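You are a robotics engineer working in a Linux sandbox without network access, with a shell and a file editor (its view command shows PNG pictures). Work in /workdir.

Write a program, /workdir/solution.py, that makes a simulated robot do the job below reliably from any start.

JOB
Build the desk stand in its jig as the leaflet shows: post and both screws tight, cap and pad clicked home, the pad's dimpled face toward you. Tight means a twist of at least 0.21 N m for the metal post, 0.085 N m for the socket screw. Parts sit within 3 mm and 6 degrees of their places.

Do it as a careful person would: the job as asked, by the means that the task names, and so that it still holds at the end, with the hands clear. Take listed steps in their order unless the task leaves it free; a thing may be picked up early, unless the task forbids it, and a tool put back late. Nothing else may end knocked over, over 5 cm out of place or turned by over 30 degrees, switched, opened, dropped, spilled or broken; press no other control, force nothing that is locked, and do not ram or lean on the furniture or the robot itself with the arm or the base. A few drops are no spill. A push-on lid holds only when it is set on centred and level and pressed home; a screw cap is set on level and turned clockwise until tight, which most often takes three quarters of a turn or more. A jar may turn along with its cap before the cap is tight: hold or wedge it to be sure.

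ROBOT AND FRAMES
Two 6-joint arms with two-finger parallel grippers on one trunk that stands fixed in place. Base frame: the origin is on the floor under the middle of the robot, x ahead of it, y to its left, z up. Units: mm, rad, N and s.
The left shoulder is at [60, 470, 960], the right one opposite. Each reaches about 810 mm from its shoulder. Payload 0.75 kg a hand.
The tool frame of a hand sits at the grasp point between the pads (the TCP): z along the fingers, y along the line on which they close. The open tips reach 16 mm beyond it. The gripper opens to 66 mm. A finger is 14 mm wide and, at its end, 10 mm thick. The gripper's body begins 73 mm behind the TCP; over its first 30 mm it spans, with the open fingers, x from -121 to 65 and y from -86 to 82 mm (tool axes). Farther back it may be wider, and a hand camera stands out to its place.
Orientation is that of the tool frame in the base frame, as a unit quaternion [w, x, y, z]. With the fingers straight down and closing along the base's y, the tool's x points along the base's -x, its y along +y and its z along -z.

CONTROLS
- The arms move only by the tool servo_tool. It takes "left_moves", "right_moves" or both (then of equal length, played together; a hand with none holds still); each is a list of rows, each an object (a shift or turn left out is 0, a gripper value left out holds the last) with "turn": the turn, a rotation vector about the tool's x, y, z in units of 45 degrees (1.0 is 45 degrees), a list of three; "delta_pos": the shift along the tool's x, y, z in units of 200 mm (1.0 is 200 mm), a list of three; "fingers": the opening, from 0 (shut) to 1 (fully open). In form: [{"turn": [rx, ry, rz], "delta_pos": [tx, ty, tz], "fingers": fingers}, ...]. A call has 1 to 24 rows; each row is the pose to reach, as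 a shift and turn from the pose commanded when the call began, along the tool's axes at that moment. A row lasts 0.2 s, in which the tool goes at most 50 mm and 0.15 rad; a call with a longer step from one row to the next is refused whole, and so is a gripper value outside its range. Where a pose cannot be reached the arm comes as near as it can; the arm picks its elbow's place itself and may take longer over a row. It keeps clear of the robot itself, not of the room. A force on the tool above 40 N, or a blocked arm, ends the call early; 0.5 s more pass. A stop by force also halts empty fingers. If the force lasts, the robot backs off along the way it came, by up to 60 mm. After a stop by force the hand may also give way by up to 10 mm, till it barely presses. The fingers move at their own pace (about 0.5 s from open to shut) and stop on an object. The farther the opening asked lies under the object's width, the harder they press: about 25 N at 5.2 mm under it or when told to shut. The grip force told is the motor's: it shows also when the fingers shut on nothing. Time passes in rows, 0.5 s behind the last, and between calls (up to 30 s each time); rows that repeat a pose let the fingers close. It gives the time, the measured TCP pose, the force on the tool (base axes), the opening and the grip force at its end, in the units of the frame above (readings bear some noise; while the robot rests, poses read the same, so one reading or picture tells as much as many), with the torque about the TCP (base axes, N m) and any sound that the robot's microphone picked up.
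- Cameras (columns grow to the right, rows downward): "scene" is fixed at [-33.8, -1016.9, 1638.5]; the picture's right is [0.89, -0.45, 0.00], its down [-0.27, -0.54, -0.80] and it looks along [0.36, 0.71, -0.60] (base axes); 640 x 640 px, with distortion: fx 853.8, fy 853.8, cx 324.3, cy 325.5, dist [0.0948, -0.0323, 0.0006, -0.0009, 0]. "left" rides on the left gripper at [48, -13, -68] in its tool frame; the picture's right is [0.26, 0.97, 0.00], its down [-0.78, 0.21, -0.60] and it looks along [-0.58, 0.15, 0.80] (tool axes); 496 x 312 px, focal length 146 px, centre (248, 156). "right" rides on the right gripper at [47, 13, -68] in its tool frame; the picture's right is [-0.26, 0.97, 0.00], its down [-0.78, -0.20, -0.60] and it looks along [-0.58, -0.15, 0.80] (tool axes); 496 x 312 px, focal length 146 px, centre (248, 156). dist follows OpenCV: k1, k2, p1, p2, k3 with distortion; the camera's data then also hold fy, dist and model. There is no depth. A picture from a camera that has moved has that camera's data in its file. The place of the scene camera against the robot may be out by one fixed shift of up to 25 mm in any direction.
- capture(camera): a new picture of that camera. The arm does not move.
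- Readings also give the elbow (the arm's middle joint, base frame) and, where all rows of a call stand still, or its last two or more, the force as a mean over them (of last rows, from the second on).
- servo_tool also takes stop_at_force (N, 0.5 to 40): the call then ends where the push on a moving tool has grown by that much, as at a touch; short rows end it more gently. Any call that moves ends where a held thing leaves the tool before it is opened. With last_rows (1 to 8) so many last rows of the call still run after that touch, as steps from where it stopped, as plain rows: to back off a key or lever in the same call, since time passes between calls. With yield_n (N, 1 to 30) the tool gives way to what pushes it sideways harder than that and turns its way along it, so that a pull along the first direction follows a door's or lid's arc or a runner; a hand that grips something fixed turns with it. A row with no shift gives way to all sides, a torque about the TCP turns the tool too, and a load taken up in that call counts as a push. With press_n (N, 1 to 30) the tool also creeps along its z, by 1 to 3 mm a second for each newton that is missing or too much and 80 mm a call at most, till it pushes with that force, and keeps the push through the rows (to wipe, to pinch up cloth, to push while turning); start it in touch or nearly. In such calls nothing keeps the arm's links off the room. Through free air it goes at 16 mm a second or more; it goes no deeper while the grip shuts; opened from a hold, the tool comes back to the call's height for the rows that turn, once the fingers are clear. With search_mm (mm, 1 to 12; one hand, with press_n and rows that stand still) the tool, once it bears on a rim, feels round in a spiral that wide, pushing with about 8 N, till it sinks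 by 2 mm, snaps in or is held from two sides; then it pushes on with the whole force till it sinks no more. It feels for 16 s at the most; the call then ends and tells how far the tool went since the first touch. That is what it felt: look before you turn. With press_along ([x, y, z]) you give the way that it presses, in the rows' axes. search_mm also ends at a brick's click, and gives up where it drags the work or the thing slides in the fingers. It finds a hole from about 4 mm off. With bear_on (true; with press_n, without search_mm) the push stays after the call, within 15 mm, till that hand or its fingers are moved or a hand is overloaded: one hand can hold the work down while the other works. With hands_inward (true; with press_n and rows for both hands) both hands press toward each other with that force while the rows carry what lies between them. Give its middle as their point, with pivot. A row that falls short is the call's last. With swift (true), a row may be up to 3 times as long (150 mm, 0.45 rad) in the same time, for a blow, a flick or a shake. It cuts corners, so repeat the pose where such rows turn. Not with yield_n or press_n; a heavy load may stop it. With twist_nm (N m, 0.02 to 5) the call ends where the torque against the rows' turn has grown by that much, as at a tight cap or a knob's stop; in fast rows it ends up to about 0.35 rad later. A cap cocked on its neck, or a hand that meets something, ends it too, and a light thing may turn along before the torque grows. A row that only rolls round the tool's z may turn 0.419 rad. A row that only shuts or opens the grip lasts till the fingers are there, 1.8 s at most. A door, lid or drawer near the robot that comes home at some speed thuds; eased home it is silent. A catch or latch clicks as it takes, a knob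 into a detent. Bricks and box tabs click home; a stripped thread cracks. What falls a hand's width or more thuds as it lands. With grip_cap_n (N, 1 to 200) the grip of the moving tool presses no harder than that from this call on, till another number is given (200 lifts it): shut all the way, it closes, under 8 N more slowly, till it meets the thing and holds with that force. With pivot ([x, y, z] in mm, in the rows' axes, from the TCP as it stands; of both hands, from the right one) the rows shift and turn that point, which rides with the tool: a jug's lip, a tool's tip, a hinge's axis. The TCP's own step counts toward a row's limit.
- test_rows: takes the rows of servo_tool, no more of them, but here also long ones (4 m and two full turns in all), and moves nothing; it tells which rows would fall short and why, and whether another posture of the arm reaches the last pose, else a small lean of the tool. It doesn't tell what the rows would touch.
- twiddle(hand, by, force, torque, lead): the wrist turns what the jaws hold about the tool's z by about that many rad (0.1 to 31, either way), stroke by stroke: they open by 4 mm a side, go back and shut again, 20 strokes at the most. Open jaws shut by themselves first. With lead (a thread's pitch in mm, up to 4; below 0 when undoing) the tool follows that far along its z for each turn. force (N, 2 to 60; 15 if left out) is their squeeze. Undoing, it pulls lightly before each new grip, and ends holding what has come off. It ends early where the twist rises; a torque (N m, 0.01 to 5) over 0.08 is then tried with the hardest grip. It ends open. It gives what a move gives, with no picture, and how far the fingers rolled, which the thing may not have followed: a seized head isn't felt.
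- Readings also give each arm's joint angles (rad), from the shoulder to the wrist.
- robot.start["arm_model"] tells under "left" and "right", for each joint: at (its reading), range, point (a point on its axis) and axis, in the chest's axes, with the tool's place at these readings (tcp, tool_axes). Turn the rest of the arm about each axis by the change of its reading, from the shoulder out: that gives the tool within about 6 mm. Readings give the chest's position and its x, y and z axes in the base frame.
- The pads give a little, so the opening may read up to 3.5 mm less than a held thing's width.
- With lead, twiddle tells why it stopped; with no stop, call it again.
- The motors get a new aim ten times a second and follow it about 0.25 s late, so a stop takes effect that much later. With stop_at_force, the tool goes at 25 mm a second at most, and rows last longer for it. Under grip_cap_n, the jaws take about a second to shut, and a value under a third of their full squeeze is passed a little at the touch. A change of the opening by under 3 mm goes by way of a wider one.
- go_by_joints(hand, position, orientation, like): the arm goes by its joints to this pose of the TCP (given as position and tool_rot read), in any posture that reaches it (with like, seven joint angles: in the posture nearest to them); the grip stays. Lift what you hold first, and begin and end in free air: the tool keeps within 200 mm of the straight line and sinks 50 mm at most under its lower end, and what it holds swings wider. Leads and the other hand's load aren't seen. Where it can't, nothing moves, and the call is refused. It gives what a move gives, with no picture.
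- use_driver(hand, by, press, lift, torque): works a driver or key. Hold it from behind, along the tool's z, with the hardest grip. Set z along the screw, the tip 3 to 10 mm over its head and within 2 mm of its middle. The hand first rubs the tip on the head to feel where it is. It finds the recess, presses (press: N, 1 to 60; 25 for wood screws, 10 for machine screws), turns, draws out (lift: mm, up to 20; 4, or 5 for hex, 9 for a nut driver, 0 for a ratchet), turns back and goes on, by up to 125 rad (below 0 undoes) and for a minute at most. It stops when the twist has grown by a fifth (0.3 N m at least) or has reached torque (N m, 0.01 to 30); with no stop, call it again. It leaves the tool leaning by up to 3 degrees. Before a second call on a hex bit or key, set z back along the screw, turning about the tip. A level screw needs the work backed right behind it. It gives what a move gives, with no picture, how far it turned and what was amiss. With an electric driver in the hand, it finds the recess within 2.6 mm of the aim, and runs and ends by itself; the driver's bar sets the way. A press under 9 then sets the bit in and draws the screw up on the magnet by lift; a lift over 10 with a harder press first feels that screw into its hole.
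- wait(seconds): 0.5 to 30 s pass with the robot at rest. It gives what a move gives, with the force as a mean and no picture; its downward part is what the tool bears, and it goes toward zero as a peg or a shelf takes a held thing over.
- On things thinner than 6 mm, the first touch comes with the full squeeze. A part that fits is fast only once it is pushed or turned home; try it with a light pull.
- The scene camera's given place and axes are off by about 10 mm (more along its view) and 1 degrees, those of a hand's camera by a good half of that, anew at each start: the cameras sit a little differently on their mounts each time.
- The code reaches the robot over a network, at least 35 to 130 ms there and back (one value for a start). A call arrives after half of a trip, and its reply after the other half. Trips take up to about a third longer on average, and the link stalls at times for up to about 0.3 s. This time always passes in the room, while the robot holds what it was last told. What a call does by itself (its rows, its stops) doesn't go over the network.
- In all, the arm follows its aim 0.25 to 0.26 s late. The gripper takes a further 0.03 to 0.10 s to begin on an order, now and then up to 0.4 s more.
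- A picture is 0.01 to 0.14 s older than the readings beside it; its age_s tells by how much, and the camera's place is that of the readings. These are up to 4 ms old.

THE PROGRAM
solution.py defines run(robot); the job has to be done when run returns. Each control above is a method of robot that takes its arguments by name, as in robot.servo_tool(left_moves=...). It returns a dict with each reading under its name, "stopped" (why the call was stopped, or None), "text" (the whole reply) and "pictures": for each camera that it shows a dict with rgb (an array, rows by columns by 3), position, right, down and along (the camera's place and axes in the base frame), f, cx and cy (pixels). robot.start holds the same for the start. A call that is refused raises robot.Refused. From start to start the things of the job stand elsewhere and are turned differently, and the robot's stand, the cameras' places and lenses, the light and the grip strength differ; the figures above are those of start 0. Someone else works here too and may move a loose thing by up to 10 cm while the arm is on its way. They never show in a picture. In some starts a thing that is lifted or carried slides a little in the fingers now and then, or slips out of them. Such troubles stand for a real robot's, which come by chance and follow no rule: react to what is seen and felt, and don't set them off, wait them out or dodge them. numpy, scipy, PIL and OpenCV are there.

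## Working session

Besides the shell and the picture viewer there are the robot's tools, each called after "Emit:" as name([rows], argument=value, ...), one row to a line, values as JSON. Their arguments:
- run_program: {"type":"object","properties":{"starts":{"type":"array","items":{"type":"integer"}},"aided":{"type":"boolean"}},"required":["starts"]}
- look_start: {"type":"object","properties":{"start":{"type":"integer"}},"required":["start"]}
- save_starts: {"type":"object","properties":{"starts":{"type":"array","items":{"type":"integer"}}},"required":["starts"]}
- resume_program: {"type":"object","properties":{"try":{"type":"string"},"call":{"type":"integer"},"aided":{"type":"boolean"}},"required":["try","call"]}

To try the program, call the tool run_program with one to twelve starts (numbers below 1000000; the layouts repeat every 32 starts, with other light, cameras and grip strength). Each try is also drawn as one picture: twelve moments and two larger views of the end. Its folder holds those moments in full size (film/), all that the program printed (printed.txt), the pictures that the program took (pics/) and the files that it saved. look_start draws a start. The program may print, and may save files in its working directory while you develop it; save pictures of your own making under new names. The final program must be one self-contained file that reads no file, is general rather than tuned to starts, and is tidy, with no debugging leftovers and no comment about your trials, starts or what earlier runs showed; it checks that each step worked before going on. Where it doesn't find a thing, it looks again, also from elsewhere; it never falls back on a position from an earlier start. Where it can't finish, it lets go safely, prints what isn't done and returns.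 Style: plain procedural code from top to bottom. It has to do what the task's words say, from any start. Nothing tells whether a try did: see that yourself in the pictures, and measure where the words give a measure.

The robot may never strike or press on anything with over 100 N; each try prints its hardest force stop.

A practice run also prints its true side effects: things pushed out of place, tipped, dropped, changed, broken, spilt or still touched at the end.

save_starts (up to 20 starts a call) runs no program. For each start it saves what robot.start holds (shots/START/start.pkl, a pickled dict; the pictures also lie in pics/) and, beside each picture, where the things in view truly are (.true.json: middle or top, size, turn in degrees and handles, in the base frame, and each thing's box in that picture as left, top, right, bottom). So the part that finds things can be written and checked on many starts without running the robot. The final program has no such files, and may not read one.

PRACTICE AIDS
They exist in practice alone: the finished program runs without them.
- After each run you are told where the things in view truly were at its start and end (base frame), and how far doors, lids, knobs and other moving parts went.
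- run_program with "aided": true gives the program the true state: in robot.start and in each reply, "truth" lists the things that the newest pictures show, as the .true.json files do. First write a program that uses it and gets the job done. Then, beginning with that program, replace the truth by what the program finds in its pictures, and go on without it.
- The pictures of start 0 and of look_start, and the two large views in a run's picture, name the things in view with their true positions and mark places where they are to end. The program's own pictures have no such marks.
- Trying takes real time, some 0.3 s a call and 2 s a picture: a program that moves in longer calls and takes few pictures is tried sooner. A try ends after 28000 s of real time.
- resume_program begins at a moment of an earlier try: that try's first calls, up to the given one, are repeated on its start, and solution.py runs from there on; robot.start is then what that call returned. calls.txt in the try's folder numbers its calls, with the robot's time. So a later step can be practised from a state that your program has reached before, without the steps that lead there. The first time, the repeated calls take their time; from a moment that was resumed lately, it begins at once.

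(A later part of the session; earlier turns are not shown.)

```bash
cd /workdir; cat src/p5_finding.py
```

```text
# ---------------------------------------------------------------- finding

CELL = 2.
GROUNDS = TABLE + np.array([0, 3, 8])
BENCH = (230, 810, -590, 430)
# Where the hands look from: x, y, heading and tilt in degrees.
STATIONS = {
    'right': [(340, -430, 0, 0), (340, -240, -20, 0), (340, -120, 30, 0), (340, 0, 0, 0), (440, -10, 35, 15), (440, -130, -10, 15),
              (520, -130, 20, 30), (440, -280, 20, 15), (540, -280, -15, 30), (640, -350, -25, 18), (650, -480, 25, 18),
              (550, -450, 0, 30), (440, -450, -20, 15)],
    'left': [(340, 340, 0, 0), (340, 190, 20, 0), (340, 60, -30, 0), (340, -30, 0, 0), (440, 0, -35, 15), (520, 50, -20, 30),
             (440, 130, 10, 15), (540, 180, 15, 30), (550, 330, 0, 30), (440, 320, -10, 15)]}
ANY_WAY = np.arange(0, 360, 7.5) * DEG
ACROSS = np.arange(-130, -49, 2.) * DEG
# How the tones (mat, dark, unlike all round it, and a constant) speak for a thing: on its top and round its foot.
TONES = dict.fromkeys(('foot', 'dome', 'sleeve', 'collar', 'cap', 'holder', 'pad'), ((0, 1, 0, 0), (0, -1, 0, 0)))
TONES.update(dict.fromkeys(FIXTURES, ((-1, -1, 0, 1), (1, 0, 0, -1))))
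TONES.update(dict.fromkeys(('post', 'weight', 'nylon', 'cup'), ((-1, -1, 0, 1), (0, -1, 0, 0))))
TONES.update(arm=((-1, 0, 0, 1), (1, 0, 0, -1)), screw=((0, 0, 3, 0), (0, -1, -1, 0)))


def recall(view):
    """Sets the arm's readings back to those of an earlier view and gives the camera's pose."""
    set_joints(view['hand'], view['joints'])
    return locate_camera(view['hand'])[0]


def tones_of(view):
    """For each pixel: how much it is mat, dark, and a small spot unlike its surroundings."""
    colour = cv2.GaussianBlur(view['rgb'].astype(np.float32), (0, 0), .6)
    green = (colour[..., 1] - colour[..., 0]) / (colour[..., 1] + 15)
    mat = view['free'] & (green > .25) & (colour[..., 1] > 70)
    mat_green, mat_light = (np.median(green[mat]), np.median(colour[mat, 1])) if mat.sum() > 300 else (.5, 160)
    dark = np.clip((.8 - colour[..., 1] / mat_light) / .25, 0, 1)
    usual = cv2.medianBlur(view['rgb'], 21)
    odd = np.clip(4 * abs(colour - usual).max(2) / (usual[..., 1] + mat_light / 4), 0, 1).astype(np.float32)
    ends = [np.round(10 * np.array([np.cos(a), np.sin(a)])).astype(int) for a in np.arange(0, 180, 11.25) * DEG]
    strokes = [cv2.line(np.zeros((21, 21), np.uint8), (10 - end).tolist(), (10 + end).tolist(), 1) for end in ends]
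    spot = odd - np.max([cv2.morphologyEx(odd, cv2.MORPH_OPEN, stroke) for stroke in strokes], axis=0)
    return np.dstack([np.clip(2 * green / mat_green - .6, 0, 1) * (1 - dark), dark, spot * (usual[..., 1] > .6 * mat_light),
                      view['free']]).astype(np.float32)


def unexplained(view):
    """The view with its camera's pose, the plates passing for mat, and what stands up from the ground blanked out."""
    camera, tones, shown = recall(view), tones_of(view), np.ones(view['free'].shape, np.float32)

    def paint(image, name, solid, value):
        ahead = apply(invert(camera) @ pose_of(name), edge_points([solid[:8] + (True,)], FREE * UP, 4.)[0])
        if (ahead[:, 2] > 15).any():
            cv2.fillConvexPoly(image, cv2.convexHull(project(view, ahead[ahead[:, 2] > 15]).round().astype(np.int32)), value)
        return image

    for name in FIXTURES if 'rack' in things else ():
        tones[..., 0] = paint(tones[..., 0].copy(), name, SHAPES[name][0], 1)
    for name in things:
        for solid in SHAPES[kind_of(name)][name in FIXTURES:]:
            paint(shown, name, solid, 0)
    shown = cv2.erode(shown, np.ones((3, 3)))
    tones[..., 3] *= shown
    return dict(view, camera=camera, edges=view['edges'] * shown[..., None], tones=tones)


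def plan_views(views, box, blur):
    views = [unexplained(view) for view in views]
    return functools.cache(lambda height: plan_view(views, height, box, blur))


def plan_view(views, height, box, blur):
    """The views' edges, as doubled angles, and their colour, laid on a level plane and averaged."""
    xs, ys = np.arange(box[0], box[1], CELL), np.arange(box[2], box[3], CELL)
    grid = np.dstack([*np.meshgrid(xs, ys, indexing='ij'), np.full((len(xs), len(ys)), height)]).astype(np.float32)
    edges, tones, cover = 0, 0, 1e-3
    for view in views:
        camera = view['camera']
        rows, columns = np.nonzero(view['edges'].any(2))
        double = view['edges'][rows, columns] @ [1, 1j]
        angle = np.angle(double) / 2
        ends = []
        for shift in (0, 1):
            pixels = np.c_[columns - shift * np.sin(angle), rows + shift * np.cos(angle)]
            rays = np.c_[(pixels - view['centre']) / view['f'], np.ones(len(rows))] @ camera[:3, :3].T
            ends.append((camera[:2, 3] + rays[:, :2] * (camera[2, 3] - height) / np.maximum(-rays[:, 2:], .05)) @ [1, 1j])
        way = ends[1] - ends[0]
        i, j = ((ends[0].real - box[0]) / CELL).round().astype(int), ((ends[0].imag - box[2]) / CELL).round().astype(int)
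        on = (i >= 0) & (i < len(xs)) & (j >= 0) & (j < len(ys))
        marks = (abs(double) * way ** 2 / (abs(way) * CELL + 1e-9))[on]
        laid = np.dstack([np.bincount((i * len(ys) + j)[on], part, grid.size // 3).reshape(grid.shape[:2])
                          for part in (marks.real, marks.imag)]).astype(np.float32)
        ahead = apply(invert(camera).astype(np.float32), grid)
        shown = cv2.remap(view['tones'], *project(view, ahead).astype(np.float32).transpose(2, 0, 1), cv2.INTER_LINEAR)
        weight = shown[..., 3:] * (np.clip((camera[2, 3] - height) / np.linalg.norm(ahead, axis=2), 0, 1) ** 4)[..., None]
        edges, tones, cover = edges + weight * widened(laid, blur / CELL), tones + weight * shown[..., :3], cover + weight
    return (edges / (cover + .1)).astype(np.float32), (tones / (cover + [0, 0, .15])).astype(np.float32)


@functools.cache
def template(kind):
    """What a kind of thing shows in plan views: level edges with their weights, points on its top, points round its foot."""
    solids, (middle, radius) = SHAPES[kind], BALL[kind]
    points, ways = edge_points(solids, (0, 0, FREE), max(2., radius / 9))
    points, ways = points[ways[:, 2] == 0], ways[ways[:, 2] == 0] @ [1, 1j, 0]
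    eyes = [np.array([150 * np.cos(a), 150 * np.sin(a), 300]) for a in np.arange(6) * 60 * DEG]
    weights = np.mean([~hidden(solids, points, eye, -.15) for eye in eyes], axis=0) ** 2
    span = np.linspace(-radius - 7, radius + 7, 41)
    floor = np.c_[np.repeat(span, 41) + middle[0], np.tile(span, 41) + middle[1], np.zeros(41 * 41)]
    tops = np.vstack([floor[clearance([s], floor + (s[4] - 1.2) * UP) < -1] + s[4] * UP for s in solids if s[8]])
    tops = tops[~hidden(solids, tops, FREE * UP, -.15)]
    away = clearance([s[:3] + (-FREE, FREE) + s[5:] for s in solids], floor)
    around = floor[(away > 3) & (away < 5 + radius / 12)]
    keep = weights > .1
    return points[keep], ways[keep], weights[keep] / weights[keep].sum(), tops[::len(tops) // 25 + 1], around[::len(around) // 25 + 1]


def sightings(kind, plans, box, yaws, base=TABLE, count=4):
    """The free places in a box where a kind of thing fits the plan views best: (merit, pose)."""
    points, ways, weights, tops, around = template(kind)
    border = int(2 * BALL[kind][1] / CELL) + 8
    shape = plans(base)[0].shape[:2]
    padded = {}

    def add(merit, points, yaw, layer, shares):
        cells = (points @ rot_z(yaw).T / CELL).round().astype(int) + border
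        for (i, j, _), height, share in zip(cells, np.round((base + points[:, 2]) / 3) * 3, np.broadcast_to(shares, len(points))):
            if (height, layer) not in padded:
                edges, tones = plans(height)
                image = edges[..., layer] if layer < 2 else tones @ np.float32(TONES[kind][layer - 2][:3]) + TONES[kind][layer - 2][3]
                padded[height, layer] = cv2.copyMakeBorder(np.ascontiguousarray(image), *[border] * 4, cv2.BORDER_CONSTANT)
            cv2.scaleAdd(padded[height, layer][i:i + shape[0], j:j + shape[1]], share, merit, merit)

    best, best_yaw = np.full(shape, -1, np.float32), np.zeros(shape)
    for yaw in yaws:
        merit = np.zeros(shape, np.float32)
        double = weights * (ways * np.exp(1j * yaw)) ** 2
        add(merit, points, yaw, 0, double.real)
        add(merit, points, yaw, 1, double.imag)
        add(merit, tops, yaw, 2, .3 / len(tops))
        add(merit, around, yaw, 3, .3 / len(around))
        best_yaw[merit > best] = yaw
        best = np.maximum(best, merit)
    best[cv2.blur(plans(TABLE)[1][..., 0], (border, border)) < .15] = -1
    found, cross = [], 4 * np.vstack([np.eye(3), -np.eye(3)])
    for _ in range(80):
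        i, j = np.unravel_index(best.argmax(), shape)
        pose = at(box[0] + i * CELL, box[2] + j * CELL, base, best_yaw[i, j])
        if any(ground(point) == base for point in apply(pose, cross)) and room_round(apply(pose, footprint(kind))).min() > -2:
            found.append((best[i, j], pose))
        cv2.circle(best, (int(j), int(i)), 7, -1, -1)
        if len(found) == count:
            break
    return found


def ground(point):
    """The height of the table or of the plate that lies at a point."""
    for name in FIXTURES:
        plate = SHAPES[name][0]
        if name in things and clearance([plate], apply(invert(pose_of(name)), point) * [1, 1, 0]) <= 0:
            return TABLE + plate[4]
    return TABLE


@functools.cache
def footprint(kind):
    """Points low on a thing, in its middle and round its side, that must stay clear of other things."""
    points = np.vstack([edge_points([s[:8] + (True,) for s in SHAPES[kind]], FREE * UP, 4.)[0], np.zeros(3)])
    return np.c_[points[:, :2], np.maximum(points[:, 2], 2.5 if kind in FIXTURES else 9)]


def refine(views, names, least=.3):
    for view in views:
        recall(view)
        for name in names:
            track(view, name, least)


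def find_jig(views):
    box, found = (230, 620, -400, 220), []
    for view in views:
        if view['middling']:
            found += [(*best, recall(view)) for best in sightings('jig', plan_views([view], box, 5), box, ACROSS[::2], count=1)]
    _, pose, camera = max(found, key=lambda best: best[0])
    put('jig', None, pose, spread(20, .1, .1, 5))
    refine(sorted(views, key=lambda view: np.linalg.norm(recall(view)[:2, 3] - camera[:2, 3])), ['jig'], .35)


def find_leaflet(mat):
    cells, found = np.dstack(np.mgrid[-125:126, -125:126, :1][..., 0]) * CELL, []
    for yaw in np.arange(-105, -74) * DEG:
        local = cells @ rot_z(yaw)
        away = clearance([block(0, 50, -1, 1, 420, 100)], local)
        inside, rim = away < 0, (away > 0) & (away < 12) & (local[..., 1] < 30)
        merit = cv2.filter2D(mat, -1, rim / rim.sum() - inside / inside.sum())
        i, j = np.unravel_index(merit.argmax(), merit.shape)
        found.append((merit[i, j], at(BENCH[0] + i * CELL, BENCH[2] + j * CELL, TABLE, yaw)))
    state['leaflet'] = max(found, key=lambda best: best[0])[1]


def backing(name, pose, views):
    """How well the nearest views bear out a part at a pose."""
    middle, radius = BALL[kind_of(name)]
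    cov = np.diag(spread(2.5, .1, .1, 0 if kind_of(name) in ROUND else 5) ** 2)
    supports = []
    for view in sorted(views, key=lambda view: np.linalg.norm(recall(view)[:3, 3] - pose[:3, 3])):
        found = match(view, recall(view), name, pose, cov)
        supports += [found['support']] if found else []
        if len(supports) == 4:
            break
    return sum(supports) / max(len(supports), 2)


def likely_poses(name, views, plans, box):
    """Where the views show a loose part, from the best place on."""
    kind = kind_of(name)
    things.pop(name, None)
    counts = (10, 3, 5) if kind == 'screw' else (4,)
    found = [best for base, count in zip(GROUNDS, counts)
             for best in sightings(kind, plans, box, [0] if kind in ROUND else ANY_WAY, base, count)]
    return sorted(((merit + 1.5 * backing(name, pose, views), pose) for merit, pose in found), key=lambda best: -best[0])


def put_loose(name, pose):
    put(name, None, pose, spread(3, .1, .1, 0 if kind_of(name) in ROUND else 6))


def tour(hand, stations, height=975):
    park(OTHER[hand])
    views = []
    for x, y, heading, tilt in stations:
        T = within_reach(hand, tool_pose((x, y, height), heading * DEG, tilt * DEG))
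        if joints_allow(hand, T) and arm_room(hand, [T], OPENING)[0] > 8:
            travel(hand, T, gap=OPENING)
            views.append(dict(snapshot(hand), middling=x < 400 and abs(y) < 130))
    return views


def survey(views):
    find_jig(views)
    plans = plan_views(views, BENCH, 2.5)
    find_leaflet(plans(TABLE)[1][..., 0])
    for name in FIXTURES[1:]:
        put(name, None, sightings(name, plans, BENCH, ACROSS, count=1)[0][1], spread(4, .1, .1, 2))
    refine(views, FIXTURES, .35)
    put('pad', 'rack', at(z=9), spread(1.5, .3, 1, 1.5))
    for k, number in enumerate('12'):
        put('weight' + number, 'tray', at(-47.5 + 95 * k, 0, 16), spread(.6, .2, .1, 0))
        put('nylon' + number, 'board', at(BOARD_POSTS[k], 0, 16), spread(.4, .2, .1, 0))
        put('cup' + number, 'board', at(BOARD_POSTS[k + 2], 0, 16), spread(.5, .2, .1, 0))
    plans = plan_views(views, BENCH, 2)
    for name in ('dome', 'foot', 'sleeve', 'post', 'collar', 'cap', 'arm', 'holder'):
        for merit, pose in likely_poses(name, views, plans, BENCH)[:1]:
            put_loose(name, pose)
    refine(views, list(things))
    plans = plan_views(views, BENCH, 1.6)
    screws = likely_poses('screw1', views, plans, BENCH)
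    state['mat'] = plans(TABLE)[1][..., 0]
    take_reply(state['reply'])
    return [pose for merit, pose in screws]
```

```bash
cd /workdir; cat src/p6_handling.py
```

```text
# ---------------------------------------------------------------- choosing a grip

ALL_ROUND, LENGTHWISE, CROSSWISE = range(24), (0, 12), (6, 18)
# Where a part may be pinched: along it, the fingertips' height on it, its width there, the headings, the cost.
GRIPS = {
    'foot': [(0, 16, 15.6, ALL_ROUND, 0)],
    'weight': [(0, 0, 56, ALL_ROUND, 0)],
    'dome': [(0, 25, 39, ALL_ROUND, 0)],
    'post': [(0, 63, 32, ALL_ROUND, 0), (0, 91, 21.2, ALL_ROUND, 1)],
    'sleeve': [(0, 59, 40, ALL_ROUND, 0)],
    'collar': [(0, 3, 42, ALL_ROUND, 0), (50, 19, 10.2, ALL_ROUND, 30)],
    'cap': [(0, 2, 39.2, ALL_ROUND, 0)],
    'nylon': [(0, -3, 24, ALL_ROUND, 0)],
    'arm': [(35, 2, 17.5, LENGTHWISE, 0), (89, 19, 10.2, ALL_ROUND, 30)],
    'cup': [(0, .6, 22, ALL_ROUND, 0)],
    'screw': [(0, 12, 9.6, ALL_ROUND, 0)],
    'holder': [(34, 13, 17.5, LENGTHWISE, 0), (0, 2, 24, ALL_ROUND, 2), (34, 17, 24, CROSSWISE, 3)],
    'pad': [(0, 90, 8, LENGTHWISE, 0), (0, 70, 8, LENGTHWISE, 1)],
}
# Where each part ends: on what, where on it, how far above that its way is free, and where it begins to fit closely.
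SEATS = {
    'foot': ('jig', at(z=8), 5, 5),
    'weight1': ('foot', at(z=4), 48, 31),
    'weight2': ('foot', at(z=10), 42, 25),
    'dome': ('foot', at(z=4), 48, 9),
    'post': ('foot', at(z=42), 10, 10),
    'sleeve': ('post', at(), 111, 81),
    'collar': ('post', at(z=81.7), 30, 30),
    'cap': ('post', at(z=102), 9, 9),
    'nylon1': ('collar', at(50, 0, 12), 19, 19),
    'arm': ('collar', at(50, 0, 14), 17, 17),
    'cup1': ('arm', at(z=13.3), 4.4, 4.4),
    'nylon2': ('arm', at(89, 0, 13.3), 19, 19),
    'screw1': ('collar', at(50, 0, 27.3), 8, 3.8),
    'holder': ('arm', at(89, 0, 15.3), 17, 17),
    'cup2': ('holder', at(z=13.3), 4.4, 4.4),
    'screw2': ('arm', at(89, 0, 28.8), 6, 3.8),
    'pad': ('holder', at(34, 0, 11.5), 20.5, 20.5),
}
HEADINGS = np.arange(0, 360, 15) * DEG
TILTS = np.array([0, 6, 12, 18, 24, 30, 36, 42, 48, -12, -24]) * DEG
RELAY_COST = 5


def upright(T):
    return at(*T[:3, 3], yaw_of(T))


def seat_of(name):
    """Where a part is to end, turned as the jig is."""
    base, place = SEATS[name][:2]
    T, jig = pose_of(base) @ place, pose_of('jig')
    if name in FORKS:
        way = apply(jig, FORKS[name]) - T[:3, 3]
        return at(*T[:3, 3], np.arctan2(way[1], way[0]))
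    return T @ at(yaw=yaw_of(jig) - yaw_of(T))


def wide_for(width):
    return min(OPENING, width + 18)


def lift_for(name):
    return 45 if name == 'pad' else 25


@functools.cache
def grips_on(kind):
    """The tool's poses on a part, its widths and the costs, in rows that differ only by their heading."""
    grips, widths, costs = [], [], []
    for along, tips, width, headings, cost in GRIPS[kind]:
        fingers = np.vstack([finger_points(FINGER_POINTS, side, width + 4) for side in (-1, 1)])
        for tilt in TILTS:
            grips.append([tool_pose((along, 0, tips + 6.8 * np.cos(tilt) + 4.3 * abs(np.sin(tilt))), way, tilt) for way in HEADINGS])
            widths.append(width)
            costs.append([cost + (tilt / .5) ** 2 if k in headings and clearance(SHAPES[kind], apply(grip, fingers)).min() > 0 else FREE
                          for k, grip in enumerate(grips[-1])])
    return np.array(grips), widths, np.array(costs)


def efforts(name, pose, lift, spare=18):
    """For each hand and grip, what it costs to hold a part at a pose and to lift it from there; FREE where it can't."""
    grips, widths, own = grips_on(kind_of(name))
    costs = np.full((len(HANDS), *own.shape), FREE)
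    for h, hand in enumerate(HANDS):
        for row, poses in enumerate(pose @ grips):
            able = [k for k, T in enumerate(poses) if own[row, k] < FREE and joints_allow(hand, T) and joints_allow(hand, raised(T, lift))]
            if able:
                room = np.minimum(*(arm_room(hand, [raised(T, up) for T in poses[able]], min(OPENING, widths[row] + spare), [name])
                                    for up in (0, lift)))
                for k, free in zip(able, room):
                    q, far = joints_for(hand, poses[k]), max(0, stretch(hand, poses[k]) - 545)
                    if free > 0:
                        costs[h, row, k] = (q[5] / 2.2) ** 2 + (q[3] / .8) ** 2 + 6 / (free + 1) + (far / 25) ** 2
    return costs


def best_way(name, taking, giving, precise=False):
    """The cheapest hand and grip for a carry. A round part may arrive at any turn."""
    grips, widths, own = grips_on(kind_of(name))
    if precise:
        eyes = (grips @ MOUNT['right'])[..., :3, 3]
        giving = giving + own + (np.arctan2(np.hypot(eyes[..., 0], eyes[..., 1]), eyes[..., 2]) / .7) ** 2
    taking = taking + (0 if precise else np.minimum(own, 2 + own / 8))
    total = taking + (giving.min(2, keepdims=True) if kind_of(name) in ROUND else giving)
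    h, row, k = np.unravel_index(total.argmin(), total.shape)
    turn = HEADINGS[giving[h, row].argmin()] - HEADINGS[k] if kind_of(name) in ROUND else 0
    return {'cost': total[h, row, k], 'hand': HANDS[h], 'grip': grips[row, k], 'width': widths[row], 'turn': turn}


def free_spots(name):
    """Places on the mat, clear of everything, that lie well for one hand or for both."""
    points = np.array([(x, y, TABLE + 9) for x in range(260, 540, 15) for y in range(-450, 400, 15)], float)
    radius = 30 + np.hypot(*footprint(kind_of(name))[:, :2].T).max() * (.5 if kind_of(name) in ('arm', 'collar', 'holder') else 1)
    cells = ((points[:, :2] - BENCH[::2]) / CELL).astype(int)
    mat = cv2.blur(state['mat'], (int(radius),) * 2)[tuple(cells.T)]
    points = points[(mat > .8) & (room_round(points, [name]) > radius - 15) & (room_round(points - 8 * UP, [name]) > 8)]
    far = np.array([np.maximum(np.hypot(*(points - SHOULDER[hand])[:, :2].T), 400) for hand in HANDS])
    spots = []
    for order_of_merit in (far[0], far[1], far.max(0), far.max(0), far.max(0)):
        apart = [p for p in points[np.argsort(order_of_merit)] if all(np.linalg.norm(p - other) > 70 for other in spots)]
        spots += apart[:1]
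    return [at(x, y, TABLE) for x, y, _ in spots]


def plan_carry(name, relay=True, aside=False):
    """The way to take a part to its seat, or else to a spot from which that goes better. Gives the way and that spot."""
    kind = kind_of(name)
    taking = efforts(name, upright(pose_of(name)), lift_for(name))
    lowest = SEATS[name][3] - 5 if kind == 'nylon' else 2
    giving = 0 * taking if aside else efforts(name, raised(seat_of(name), lowest), SEATS[name][2] + 10 - lowest, 6)
    best, best_spot = best_way(name, taking, giving + FREE * aside, True), None
    wanted = best['cost'] > (RELAY_COST + 5 if relay and kind not in ('nylon', 'cup', 'screw') else FREE / 2)
    for spot in free_spots(name) if wanted and kind not in ('pad', 'nylon') else ():
        for yaw in [0] if kind in ROUND else np.arange(0, 360, 45) * DEG:
            pose = spot @ at(yaw=yaw) @ at(*-BALL[kind][0][:2])
            there = efforts(name, pose, lift_for(name))
            way = best_way(name, taking, there)
            way['cost'] = way['cost'] / 2 + RELAY_COST + best_way(name, there, giving, True)['cost']
            if way['cost'] < best['cost']:
                best, best_spot = way, pose
    if best['cost'] >= FREE / 2:
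        raise RuntimeError('no grip reaches the ' + name)
    return best, best_spot


# ---------------------------------------------------------------- handling

HOVER, SURE = 3., .36
PECKS = [np.array([r * np.cos(a), r * np.sin(a), 0]) for r, a in [(0, 0)] * 2 + [(.7 + .08 * k, 2.4 * k) for k in range(12)]]


def grip_pose(name, way, height=0.):
    return within_reach(way['hand'], raised(upright(pose_of(name)) @ way['grip'], height))


def approach(name, way):
    """Brings the open hand over a part. Gives how well the part shows there."""
    hand, kind = way['hand'], kind_of(name)
    clear = max(s[4] for s in SHAPES[kind]) - apply(way['grip'], PINCH)[2] + 7
    park(OTHER[hand])
    travel(hand, grip_pose(name, way, clear + 30), gap=wide_for(way['width']))
    if things[name]['on'] is None:
        loosen(name, spread(2.5, .1, .1, 0 if kind in ROUND else 2))
    first = look(hand, name)[name] or 0
    if first < SURE and things[name]['on'] is None:
        loosen(name, spread(6, .1, .1, 0 if kind in ROUND else 10))
        first = look(hand, name)[name] or 0
    move(hand, grip_pose(name, way, clear + 6), pace=20)
    return max(first, look(hand, name)[name] or 0)


def pick(name, way):
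    hand = way['hand']
    height = pose_of(hand)[2, 3] - grip_pose(name, way)[2, 3]
    move(hand, grip_pose(name, way, height - 4), grip_pose(name, way, 3), pace=12)
    look(hand, name)
    settle(hand, grip_pose(name, way), side=.6, height=.7)
    set_gap(hand, 0)
    if not -5 < gap_of(hand) - way['width'] < 3:
        raise RuntimeError('the fingers missed the ' + name)
    state['origin'] = dict(way, turn=0), upright(pose_of(name))
    hand_over(name, hand)
    things[name]['width'] = way['width']
    loosen(name, np.array([.7, 2, .4, 2 * DEG, 1.5 * DEG, 2 * DEG]), invert(things[name]['pose']) @ frame(p=PINCH))
    pin(name, way['grip'] @ frame(p=PINCH), hand, frame(p=PINCH), np.array([FREE, .2, FREE, .7 * DEG, FREE, FREE]))
    move(hand, within_reach(hand, raised(pose_of(hand), lift_for(name))), pace=10)
    look_at_load(hand)


def look_at_load(hand):
    """Looks how the held part lies in the fingers, where it may have slid."""
    name = held_by(hand)
    for slide in (1, 5):
        loosen(name, np.array([.5 * slide, .1, .5 * slide, .5 * DEG, 3 * DEG * slide ** .6, .5 * DEG]),
               invert(things[name]['pose']) @ frame(p=PINCH))
        if (look(hand, name)[name] or 0) > .3:
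            break


def bear_down(hand, push, way=12):
    """Sinks until the hand is held up by a push."""
    held_up, start = 0, pose_of(hand)[2, 3]
    while held_up < push / STIFFNESS and start - pose_of(hand)[2, 3] < way:
        held_up += 2 - sink(hand, 2)


def open_and_rise(hand, width):
    set_gap(hand, min(OPENING, width + 14))
    move(hand, within_reach(hand, raised(pose_of(hand), 35)), pace=12)


def set_down(name, way, spot):
    hand = way['hand']

    def over(height):
        return spot @ at(z=height, yaw=way['turn']) @ invert(things[name]['pose'])

    travel(hand, within_reach(hand, over(lift_for(name))))
    look_at_load(hand)
    move(hand, over(8), pace=10)
    settle(hand, over(3), side=2, tries=2)
    bear_down(hand, 1.2)
    put(name, None, at(*pose_of(name)[:2, 3], spot[2, 3], yaw_of(pose_of(name))), spread(3, .1, .1, 3))
    open_and_rise(hand, way['width'])
    look(hand, name)


def over_seat(name, height):
    """The tool's pose that has the held part at a height over its seat; a round part keeps the turn that it has."""
    return seat_of(name) @ at(z=height, yaw=state['turn']) @ invert(things[name]['pose'])


def above_seat(name):
    seat = seat_of(name)
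    return rot_z(yaw_of(seat)) @ apply(invert(seat), pose_of(name)[:3, 3])


def bring(name, way):
    hand, (_, _, free, close) = way['hand'], SEATS[name]
    state['turn'] = way['turn']
    travel(hand, within_reach(hand, over_seat(name, free + 25)))
    may_have_shifted()
    look_at_load(hand)
    move(hand, over_seat(name, free + 9), pace=10)
    look(hand, name)
    if free > close + 10:
        move(hand, over_seat(name, free + 4), over_seat(name, close + 7), pace=8)
        look(hand, name)


def may_have_shifted():
    """The stand has play in its nest, the collar turns on the post, and the arm and the holder swing in their forks."""
    for name, deviations in (('foot', spread(.3, 0, .05, .3)), ('collar', spread(.1, .1, .4, 1.2))):
        if name in state['built']:
            loosen(name, deviations)
    for name in FORKS:
        if name in state['built']:
            base, place = SEATS[name][:2]
            loosen(name, spread(.3, .15, .3, .8), invert(things[name]['pose']) @ at(*FORKS[name]))
            pin(name, at(z=7), base, place @ at(z=7, yaw=yaw_of(invert(pose_of(base)) @ pose_of(name))), spread(.6, FREE, FREE, FREE))


def line_up(name, hand, shift):
    """Holds the part just over its seat, where the shoulder alone will swing it in."""
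    spot, (_, _, free, close) = things[name]['pose'][:3, 3], SEATS[name]
    height = HOVER + (free - close if free < close + 10 else 0)

    def goal():
        down = joint_effects(hand, apply(pose_of(hand), spot))[:3, 1]
        hover = np.clip(above_seat(name)[2] - close, height - 1, height + 1)
        return at(*(hover * down / down[2] + shift)) @ over_seat(name, close)

    for _ in range(3):
        settle(hand, goal(), spot)
        look(hand, name)
        miss = miss_of(hand, goal(), spot)
        if np.hypot(*miss[:2]) < .45 and abs(miss[2]) < 1:
            break


def enter(name, hand):
    """Pecks lightly round the seat until the part goes in."""
    close = SEATS[name][3]
    inside = close - 2.8
    for shift in PECKS:
        line_up(name, hand, shift)
        held_up = 0
        while held_up < 2 and above_seat(name)[2] > close - 3.5:
            step = max(2., above_seat(name)[2] - close + 1)
            held_up += step - sink(hand, step)
        if above_seat(name)[2] > close - 3.5:
            may_have_shifted()
            look_at_load(hand)
        if above_seat(name)[2] < inside:
            return True
        inside = max(inside, min(above_seat(name)[2], close + .5) - 2.4)
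    return False


def wiggle(hand, angle):
    """Rolls the wrist to and fro while the hand bears down. Gives how far it sank."""
    aim, height = at_ease(hand) * (1 - LEAN) + joints_for(hand, state['command'][hand]) * LEAN, pose_of(hand)[2, 3]
    for share in (1, -1, 0):
        start = joints_for(hand, state['command'][hand])[5]
        steer(hand, [aim + (roll - aim[5]) * ROLL for roll in np.linspace(start, aim[5] + share * angle, 8)])
        if height - pose_of(hand)[2, 3] > 1.5:
            break
    return height - pose_of(hand)[2, 3]


def rest_height(name):
    """How far over its seat a part comes to lie: a tower bears it up where the collar droops."""
    return max(0, apply(pose_of('jig'), FORKS[name])[2] - seat_of(name)[2, 3]) if name in FORKS else 0


def lower(name, hand):
    """Takes the entered part down to its seat, and works it in where it catches."""
    def left():
        return above_seat(name)[2] - rest_height(name)

    while left() > 18:
        before = left()
        glide(hand, over_seat(name, before - 9))
        if before - left() < 1.5:
            break
    for angle in np.array([1.5, 3, 4.5, 0]) * DEG:
        bear_down(hand, 3, left() + 2)
        if left() > 0:
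            may_have_shifted()
            look_at_load(hand)
        if left() < 2.5 or not angle:
            break
        if name in FORKS:
            glide(hand, at(*-.5 * above_seat(name)[:2]) @ over_seat(name, above_seat(name)[2] + 2))
        else:
            wiggle(hand, angle)
    return left() < 2.5


def press_home(name, hand):
    """Presses harder and harder until the part clicks."""
    state['sounds'], held_up = '', 0
    if above_seat(name)[2] > 9:
        glide(hand, over_seat(name, 6))
    while 'snap' not in state['sounds'] and held_up < 28 / STIFFNESS:
        held_up += 3 - sink(hand, 3)
    return 'snap' in state['sounds']


def let_go(name, way):
    """Opens the hand and looks at the part. Gives whether it lies on its seat."""
    hand, seat = way['hand'], seat_of(name)
    base = 'jig' if name in FORKS else SEATS[name][0]
    pose = invert(pose_of(base)) @ seat @ at(z=rest_height(name), yaw=yaw_of(invert(seat) @ pose_of(name)))
    put(name, base, pose, spread(.6, .4 if 'cup' in name else 1.2, 1.5, 0 if kind_of(name) in ROUND else 2))
    open_and_rise(hand, way['width'])
    may_have_shifted()
    return (look(hand, name)[name] or 0) > .3 and np.hypot(*above_seat(name)[:2]) < 2.5


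# ---------------------------------------------------------------- tightening

PITCH, ROLL_END = 1.25, 2.35
AXLE = np.array([.8, 0, 16.5])
# What a threaded part bears on and how far over that it ends, where the fingertips may turn it (height and width),
# the least turning that it needs, and the torque that the wrist reads when it is tight.
THREADS = {'post': ('foot', 37, ((100, 32), (80, 32), (60, 32)), 0, .29),
           'screw1': ('cup1', -6.6, ((7.2, 9.6),), 39, .066),
           'screw2': ('cup2', -6.6, ((7.2, 9.6),), 39, .066)}


def twist_on(hand):
    return -pose_of(hand)[:3, 2] @ state['reply'][hand + '_moment']


def wind_up(hand, torque):
    """Turns on in small steps. Gives whether the wrist came to bear the torque."""
    aim, borne = at_ease(hand), [0, 0, 0, 0]
    while len(borne) < 12 and np.mean(borne[-4:]) < torque:
        aim = aim + SIDE[hand] * 4.5 * DEG * ROLL
        steer(hand, [aim])
        borne.append(twist_on(hand))
    relax(hand)
    return np.mean(borne[-4:]) >= torque


def turning_pose(name, hand, height, tilt):
    """The tool over a threaded part with its roll wound back. Its fingers close across the jig and so centre the part."""
    jig, part = pose_of('jig'), pose_of(name)
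    point = apply(part, (pose_of(THREADS[name][0])[2, 3] + height - part[2, 3]) * UP)
    point -= jig[:3, 1] * np.clip(apply(invert(jig), point)[1], -1.5, 1.5)
    out = point - SHOULDER[hand]
    heading = np.arctan2(out[1], out[0])
    roll = (heading - yaw_of(jig) + 2.8) % np.pi - 2.8
    return frame(rot_z(heading) @ rot_y(-tilt) @ DOWN, point) @ at(yaw=roll) @ frame(p=-AXLE)


def roll_to(hand, aim, roll, **options):
    return steer(hand, [aim + (SIDE[hand] * angle - aim[5]) * ROLL for angle in np.linspace(SIDE[hand] * aim[5], roll, 37)], **options)


def tighten(name):
    """Turns a part in, stroke by stroke, until three fresh grips in a row find it tight."""
    base, end, holds, least, torque = THREADS[name]
    hand = min(HANDS, key=lambda hand: np.linalg.norm(pose_of(name)[:3, 3] - SHOULDER[hand]) - 15 * SIDE[hand] * (name != 'post'))
    choices = [(height, width, tilt) for tilt in np.arange(0, 11, 2) * DEG for height, width in holds]
    height, width, tilt = min(choices, key=lambda c: max(stretch(hand, turning_pose(name, hand, c[0], c[2])) - 575, 0) + 100 * c[2])
    top = pose_of(name)[2, 3] + max(s[4] for s in SHAPES[kind_of(name)]) - pose_of(base)[2, 3]
    gap, turned, tight = width + (10 if name == 'post' else 6.5), 0, 0

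    def over(level):
        return within_reach(hand, turning_pose(name, hand, level, tilt))

    def to_go():
        return max(pose_of(name)[2, 3] - pose_of(base)[2, 3] - end, 0)

    park(OTHER[hand])
    travel(hand, over(top + 25), gap=gap + 4)
    look(hand, name)
    move(hand, over(top + 6), pace=10)
    look(hand, name)
    move(hand, over(top + 3), over(height + 3), pace=10, gap=gap)
    for _ in range(28):
        may_have_shifted()
        look(hand, name)
        settle(hand, over(height + .5 * to_go()), AXLE, .5, .6)
        set_gap(hand, 0)
        start = SIDE[hand] * state['joints'][hand][5]
        if abs(gap_of(hand) - width) < 3.5:
            bearing = at_ease(hand) + (friction(state['joints'][hand])[1] + .1 * DEG * (turned < 5)) * LEAN
            stopped = not roll_to(hand, bearing, ROLL_END, twist_nm=.12)
            tight = tight + 1 if (stopped or turned >= least > 0) and wind_up(hand, torque) else 0
            stroke = SIDE[hand] * state['joints'][hand][5] - start
            things[name]['pose'] = raised(things[name]['pose'], -min(.9 * stroke * PITCH / (2 * np.pi), to_go()))
            turned += stroke
        loosen(name, spread(.1, .3, .3, 0))
        set_gap(hand, gap)
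        if tight == 3:
            break
        roll_to(hand, at_ease(hand), start)
    move(hand, within_reach(hand, raised(pose_of(hand), top - height + 25)), pace=12)
    if tight < 3:
        raise RuntimeError('the ' + name + ' did not come tight')
    for part, on, place in [('collar', 'post', SEATS['collar'][1])] * (name == 'screw1') + [(name, base, at(z=end))]:
        loosen(part, spread(0, 1, 2, 0))
        pin(part, np.eye(4), on, place @ at(yaw=yaw_of(invert(pose_of(on)) @ pose_of(part))), spread(FREE, .3, .5, FREE))
    look(hand, name)
```

```bash
cd /workdir; cat src/p7_job.py; cat tracer.py tt.sh solution.py ed.py smoke.py hooks.py
```

```text
# ---------------------------------------------------------------- the job

def seen_close(name, pose):
    """Looks closely at a place where a part seems to be. Keeps it there only if it is."""
    put_loose(name, pose)
    way = best_way(name, efforts(name, pose, 25), np.zeros((len(HANDS), *grips_on(kind_of(name))[2].shape)), True)
    if way['cost'] >= FREE / 2 or approach(name, way) < SURE:
        del things[name]
    return name in things


def find_again(name):
    """Looks for a part round where it last was, then over the whole bench."""
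    things.pop(name, None)
    x, y, _ = middle = state['lost'].pop(name, (450, -80, TABLE))
    hand = min(HANDS, key=lambda hand: np.linalg.norm(middle - SHOULDER[hand]))
    out = np.arctan2(y - SHOULDER[hand][1], x - SHOULDER[hand][0])
    ring = [(x - 90 * np.cos(a), y - 90 * np.sin(a), a / DEG, 10) for a in out + np.array([-80, -30, 30, 80]) * DEG]
    near = (max(x - 140, BENCH[0]), x + 140, y - 140, y + 140)
    whole = [(hand, [(x + 25, y - 30, heading + 25, tilt) for x, y, heading, tilt in STATIONS[hand]]) for hand in HANDS]
    views = []
    for box, rounds in ((near, [(hand, ring)]), (BENCH, whole)):
        for hand, stations in rounds:
            views += tour(hand, stations, 965 if box is near else 990)
        poses = likely_poses(name, views, plan_views(views, box, 1.8), box) if views else []
        take_reply(state['reply'])
        if any(seen_close(name, pose) for merit, pose in poses[:4]):
            return
    raise RuntimeError('the ' + name + ' is not to be seen')


def take(name, aside=False):
    """Gets a part into a hand that can fit it, by way of a free spot where that is needed, or only sets it aside."""
    for attempt in range(6):
        if name not in things:
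            find_again(name)
        way, spot = plan_carry(name, attempt < 2, aside)
        if approach(name, way) < SURE:
            state['lost'][name] = pose_of(name)[:3, 3]
            del things[name]
            continue
        pick(name, way)
        if spot is not None:
            set_down(name, way, spot)
        if spot is None or aside:
            return way
    raise RuntimeError('the ' + name + ' could not be taken')


def fit(name):
    if name not in state['built']:
        way = take(name)
        hand, kind = way['hand'], kind_of(name)
        for _ in range(3):
            bring(name, way)
            if enter(name, hand) and (kind in ('nylon', 'cup', 'screw') or (press_home if kind in ('cap', 'pad') else lower)(name, hand)):
                break
        else:
            raise RuntimeError('the ' + name + ' did not go home')
        if not let_go(name, way):
            hand_over(name, None)
            raise RuntimeError('the ' + name + ' is not on its seat')
        state['built'].append(name)
    if name in THREADS:
        tighten(name)


def back_off():
    """Puts a held part back where it was, and lifts the hands clear."""
    for hand in HANDS:
        if held_by(hand):
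            set_down(held_by(hand), *state['origin'])
        elif arm_room(hand, [pose_of(hand)], gap_of(hand))[0] < 15:
            open_and_rise(hand, gap_of(hand) - 8)


def persist(step, *arguments):
    """Does a step, and starts it anew after a trouble."""
    for attempt in range(4):
        try:
            if attempt:
                back_off()
            return step(*arguments)
        except (RuntimeError, state['robot'].Refused) as trouble:
            print('Trouble:', trouble)
    raise RuntimeError('gave up')


def find_all():
    places = iter(survey([view for hand in HANDS for view in tour(hand, STATIONS[hand])])[:7])
    for name in ('screw1', 'screw2'):
        any(seen_close(name, pose) for pose in places if room_round(apply(pose, footprint('screw'))).min() > -2)


def clear_jig():
    for name in ('screw1', 'screw2'):
        if name not in things:
            find_again(name)
        x, y, _ = apply(invert(pose_of('jig')), pose_of(name)[:3, 3])
        if np.hypot(x, y) < 68 or (0 < x < 125 and abs(y) < 30):
            take(name, aside=True)


def build(names):
    for name in names:
        persist(fit, name)
        state['done'].append(name)


def run(robot):
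    begin(robot)
    for hand in HANDS:
        seat_camera(view_from(hand, robot.start['pictures'][hand]))
    try:
        persist(find_all)
        persist(clear_jig)
        build(SEATS)
    except RuntimeError:
        print('Not done:', ', '.join(name for name in SEATS if name not in state['done']))
    back_off()
    for hand in HANDS:
        park(hand)
"""dev only: tracing and checkpoints"""
import os,pickle,cv2,numpy as np,main as M,hooks,dbg,sys,time
from main import *
np.set_printoptions(suppress=True,precision=2,linewidth=220)
VERB={'out':False}
LOG={}
def n(): return state['robot'].n
def log(*a,end='\n'):
    if 'f' not in LOG: LOG['f']=open('trace.txt','w')
    print(*a,end=end,file=LOG['f'],flush=True)
    if VERB['out']: print(*a,end=end)
def note(*a): log(f"[{n()}]",*a)
def say(*a): print(f"[{n()}]",*a,flush=True); note('##',*a) if not VERB['out'] else None
def f1(v): return '('+' '.join('%.1f'%x for x in v)+')'
last={}
def where(hand):
    x=held_by(hand)
    return f1(above_seat(x)) if x in SEATS and SEATS[x][0] in state['built']+['jig'] and np.linalg.norm(above_seat(x)[:2])<20 else ''
def true(name):
    c=[(P,t) for k,P,t in dbg.true_poses(state['robot'].truth or []) if k==kind_of(name)]
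    if not c or name not in things: return ''
    E=pose_of(name); P,t=min(c,key=lambda c:np.linalg.norm(c[0][:3,3]-E[:3,3]))
    return 'est%s err%s tilt %d%s'%(E[:3,3].round().astype(int),f1(E[:3,3]-P[:3,3]),t,'' if kind_of(name) in ROUND else ' yaw %.0f/%.0f'%(yaw_of(E)/DEG,yaw_of(P)/DEG))
def wrap_fn(name):
    def deco(f):
        g=getattr(M,name); setattr(M,name,lambda *a,**k: f(g,*a,**k))
    return deco
@wrap_fn('snapshot')
def _(g,hand):
    last['view']=g(hand); return last['view']
@wrap_fn('look')
def _(g,hand,*names,**k):
    s=g(hand,*names,**k)
    t=' '.join(f"{a}:{b:.2f}" for a,b in s.items() if b is not None and (a in names or b<.25))
    x=held_by(hand)
    if x: T=things[x]['pose']; t+=f" in{f1(T[:3,3])} lean{f1(pose_of(x)[:2,2]/DEG)} {where(hand)}"
    if not VERB['out']: note('  look',hand[0],t)
    return s
@wrap_fn('order')
def _(g,control,**k):
    try: r=g(control,**k)
    except BaseException as e:
        note('order',control,repr(e)[:150],state['reply'].get('heard')); raise
    if r['stopped'] or r.get('heard'):
        h=k.get('hand') or ('left' if 'left_moves' in k else 'right')
        note(control,(r['stopped'] or '')[:70],r.get('heard') or '','F',r[h+'_force'],'gap',r[h+'_finger_gap'],where(h))
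    return r
@wrap_fn('settle')
def _(g,hand,goal,spot=PINCH,*a,**k):
    n0=n(); r=g(hand,goal,spot,*a,**k)
    if not VERB['out']: note('  settle',(n()-n0)//3,f1(-miss_of(hand,goal,spot)),'trim',f1(state['trim'][hand]),'stretch %.0f'%stretch(hand,goal))
    return r
@wrap_fn('sink')
def _(g,hand,d):
    r=g(hand,d); log('s%.0f:%.1f'%(d,r),end=' '); return r
@wrap_fn('wiggle')
def _(g,hand,a):
    w=where(hand); r=g(hand,a); note(w,'wiggle %.1f: %.1f'%(a/DEG,r),where(hand)); return r
@wrap_fn('line_up')
def _(g,name,hand,shift):
    w=where(hand); g(name,hand,shift); note(w,'lined',where(hand))
@wrap_fn('glide')
def _(g,hand,*a):
    g(hand,*a); note('glide',where(hand))
@wrap_fn('twist_on')
def _(g,*a):
    r=g(*a); log('%.2f'%r,end=' '); return r
def tru(*keys): return [(t['name'][:3],[int(c) for c in t['centre']],t['tilt'],int(t['yaw'])) for t in state['robot'].truth or [] if t['name'][:5] in keys and t['centre'][2]>800]
@wrap_fn('roll_to')
def _(g,hand,aim,roll,**k):
    q=state['joints'][hand][5]; z=pose_of(hand)[2,3]; F=state['reply'][hand+'_gripper_force']; r=g(hand,aim,roll,**k)
    if k: note('stroke %.2f gap %.1f F %.0f dz %.1f z %.1f'%(state['joints'][hand][5]-q,gap_of(hand),F,pose_of(hand)[2,3]-z,z-16.5),tru('socke','arm c','metal'))
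    return r
@wrap_fn('plan_carry')
def _(g,name,*a):
    way,spot=g(name,*a); state['width']=way['width']
    note('PLAN',name,way['hand'],'cost %.1f'%way['cost'],'tilt',round(np.arccos(-way['grip'][2,2])/DEG),'w',way['width'],'' if spot is None else 'relay %s'%spot[:2,3].round()); return way,spot
@wrap_fn('approach')
def _(g,name,way):
    r=g(name,way); note('approach',name,'%.2f'%r,true(name)); return r
for fn in ('pick','bring','set_down','let_go','tighten','enter','lower','press_home','find_again'):
    def f(g,name,*a,fn=fn):
        r=g(name,*a); h=[x for x in HANDS if held_by(x)]
        note(fn,name,'' if r is None else r,(where(h[0])+' gap %.1f'%gap_of(h[0])) if h else '',true(name))
        if fn in('bring','let_go','set_down'): shot(fn+'_'+name)
        if fn=='bring': state['way']=a[0]; save(name+'_hover')
        return r
    wrap_fn(fn)(f)
@wrap_fn('persist')
def _(g,step,*a):
    r=g(step,*a); save(a[0] if a else step.__name__); return r
def save(tag):
    pickle.dump(({k:v for k,v in state.items() if k!='robot'},dict(things),n()),open(f'ck_{tag}.pkl','wb')); note('CK',tag)
def restore(robot,path):
    s,t,k=pickle.load(open(path,'rb')); state.clear(); state.update(lost={},done=[]); state.update(s); things.clear(); things.update(t)
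    state['robot']=hooks.Recorder(robot,k) if not isinstance(robot,hooks.Replay) else robot
def shot(tag,crop=(130,0,370,190)):
    if 'view' in last and not os.environ.get('NOSHOT'): cv2.imwrite(f'o_{n():04d}_{tag}.jpg',dbg.overlay(last['view'],crop=crop,S=3)[...,::-1])
_print=print
def _p(*a,**k): note('!!',*a); _print(f'[{n()}]',*a,**k)
M.print=_p
#!/bin/bash
# tt.sh RUN FROM TO [all]: trace lines
awk -v a=${2:-0} -v b=${3:-99999} 'match($0,/\[[0-9]+\]/){n=substr($0,RSTART+1,RLENGTH-2)+0} n>=a&&n<=b' runs/$1/trace.txt | if [ -z "$4" ]; then grep -v "^\[[0-9]*\]   \| CK "; else cat; fi | cut -c1-${W:-190}
import sys,os; os.environ['OPENBLAS_NUM_THREADS']='1'; sys.path.insert(0,'/workdir')
import main as M, hooks
import tracer as tr
def run(robot):
    M.run(hooks.Recorder(robot))
def sub(f,a,b,n=1):
    s=open(f).read(); assert a in s,(f,a); open(f,'w').write(s.replace(a,b,n))
def cut(f,a,b,new):
    s=open(f).read(); i=s.index(a); j=s.index(b,i) if b else len(s); open(f,'w').write(s[:i]+new+s[j:])
g,k,v,m,f,h,j=['src/p%d_%s.py'%(i+1,n) for i,n in enumerate('geometry filter sight motion finding handling job'.split())]
"""dev only: runs solution.py on a kinematic dummy to catch plain errors"""
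import os,sys,pickle,io,contextlib,traceback,time
os.environ['OPENBLAS_NUM_THREADS']='1'
import numpy as np, main as M
from main import *
class Stop(BaseException): pass
class Dummy:
    class Refused(Exception): pass
    def __init__(s,limit):
        s.start=pickle.load(open('/workdir/shots/0/start.pkl','rb')); s.n=0; s.limit=limit; s.gap={h:66. for h in HANDS}; s.T=None
    def init(s):
        if s.T is None: s.q={h:state['joints'][h].copy() for h in HANDS}; s.T={h:chain(h,s.q[h])[0] for h in HANDS}
    def go(s,h,T):
        s.T[h]=T; a=joints_for(h,T); lag,band=friction(s.q[h]); s.q[h]=np.clip(s.q[h],a+lag-band,a+lag+band)
    def reply(s):
        s.n+=1
        if s.n>s.limit: raise Stop
        r={'stopped':None,'text':'','time':0,'truth':[],'heard':'snap'}
        for h in HANDS:
            T=chain(h,s.q[h])[0]; r.update({h+'_position':list(T[:3,3]),h+'_tool_rot':list(np.roll(Rotation.from_matrix(T[:3,:3]).as_quat(),1)),h+'_force':[0,0,0],h+'_moment':[0,0,.4],h+'_finger_gap':s.gap[h],h+'_gripper_force':25,h+'_joint angles':list(np.insert(s.q[h],2,0))})
        return r
    def servo_tool(s,**k):
        s.init()
        for h in HANDS:
            T0=s.T[h]
            for w in k.get(h+'_moves',[]):
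                s.go(h,T0@from_twist(np.r_[np.array(w.get('delta_pos',[0,0,0]))*200,np.array(w.get('turn',[0,0,0]))*45*DEG]))
                if 'fingers' in w: s.gap[h]=w['fingers']*66 or state.get('width',20)
        return s.reply()
    def go_by_joints(s,hand,position,orientation,like=None):
        s.init(); s.go(hand,frame(Rotation.from_quat(np.roll(orientation,-1)).as_matrix(),position)); return s.reply()
    def wait(s,seconds): s.init(); return s.reply()
    def capture(s,camera):
        s.init(); s.n+=1; p=dict(s.start['pictures'][camera]); C=chain(camera,s.q[camera])[0]@state['mount'][camera]
        p.update(rgb=np.full_like(p['rgb'],120),position=C[:3,3],right=C[:3,0],down=C[:3,1],along=C[:3,2]); return {'pictures':{camera:p},'stopped':None}
os.environ['NOSHOT']='1'
if len(sys.argv)<4: M.track=lambda *a,**k:{'support':.6}
import solution
os.makedirs('/tmp/smoke',exist_ok=True); os.chdir('/tmp/smoke'); out=io.StringIO(); t=time.time()
try:
    with contextlib.redirect_stdout(out): solution.run(Dummy(int(sys.argv[1]) if len(sys.argv)>1 else 400))
except Stop: pass
except Exception: traceback.print_exc(limit=-3)
print(out.getvalue()[-int(sys.argv[2]) if len(sys.argv)>2 else -300:],'%.0f s'%(time.time()-t))
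"""dev only: records calls, replays them offline"""
import pickle, os, json, cv2, numpy as np
from PIL import Image
class Refused(Exception): pass
class Recorder:
    def __init__(s,robot,first=0):
        s.robot=robot; s.start=robot.start; s.Refused=robot.Refused; s.n=first; s.file=open('log.pkl','wb'); s.truth=robot.start.get('truth')
        s.dump('start',{},robot.start)
    def dump(s,name,k,r):
        if r is not None:
            r=dict(r)
            if r.get('pictures') and name!='start': r['pictures']={c:dict(p,rgb=None,png=cv2.imencode('.png',p['rgb'],[cv2.IMWRITE_PNG_COMPRESSION,1])[1]) for c,p in r['pictures'].items()}
        pickle.dump((s.n,name,k,r),s.file); s.file.flush()
    def __getattr__(s,name):
        def call(**k):
            s.n+=1
            try: r=getattr(s.robot,name)(**k)
            except s.Refused as e:
                s.dump(name,k,{'refused':str(e)}); raise
            if r.get('truth'): s.truth=r['truth']
            s.dump(name,k,r); return r
        return call
def read_log(folder):
    out=[]
    with open(folder+'/log.pkl','rb') as f:
        while True:
            try: out.append(pickle.load(f))
            except EOFError: return out
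def with_rgb(folder,n,r):
    r=dict(r)
    if r.get('pictures'):
        r['pictures']={c:(p if p['rgb'] is not None else dict(p,rgb=cv2.imdecode(p['png'],1))) for c,p in r['pictures'].items()}
    return r
class Diverged(BaseException): pass
class Replay:
    Refused=Refused
    def __init__(s,folder,after=None):
        s.folder=folder; s.log=read_log(folder); s.start=s.log[0][3]; s.i=0; s.n=s.log[0][0]; s.truth=s.start.get('truth')
        if after is not None: s.i=[l[0] for l in s.log].index(after); s.n=after
    def __getattr__(s,name):
        def call(**k):
            s.i+=1
            if s.i>=len(s.log) or s.log[s.i][1]!=name: raise Diverged(s.n)
            s.n,_,_,r=s.log[s.i]
            if 'refused' in r: raise Refused(r['refused'])
            if r.get('truth'): s.truth=r['truth']
            return with_rgb(s.folder,s.n,r)
        return call
```

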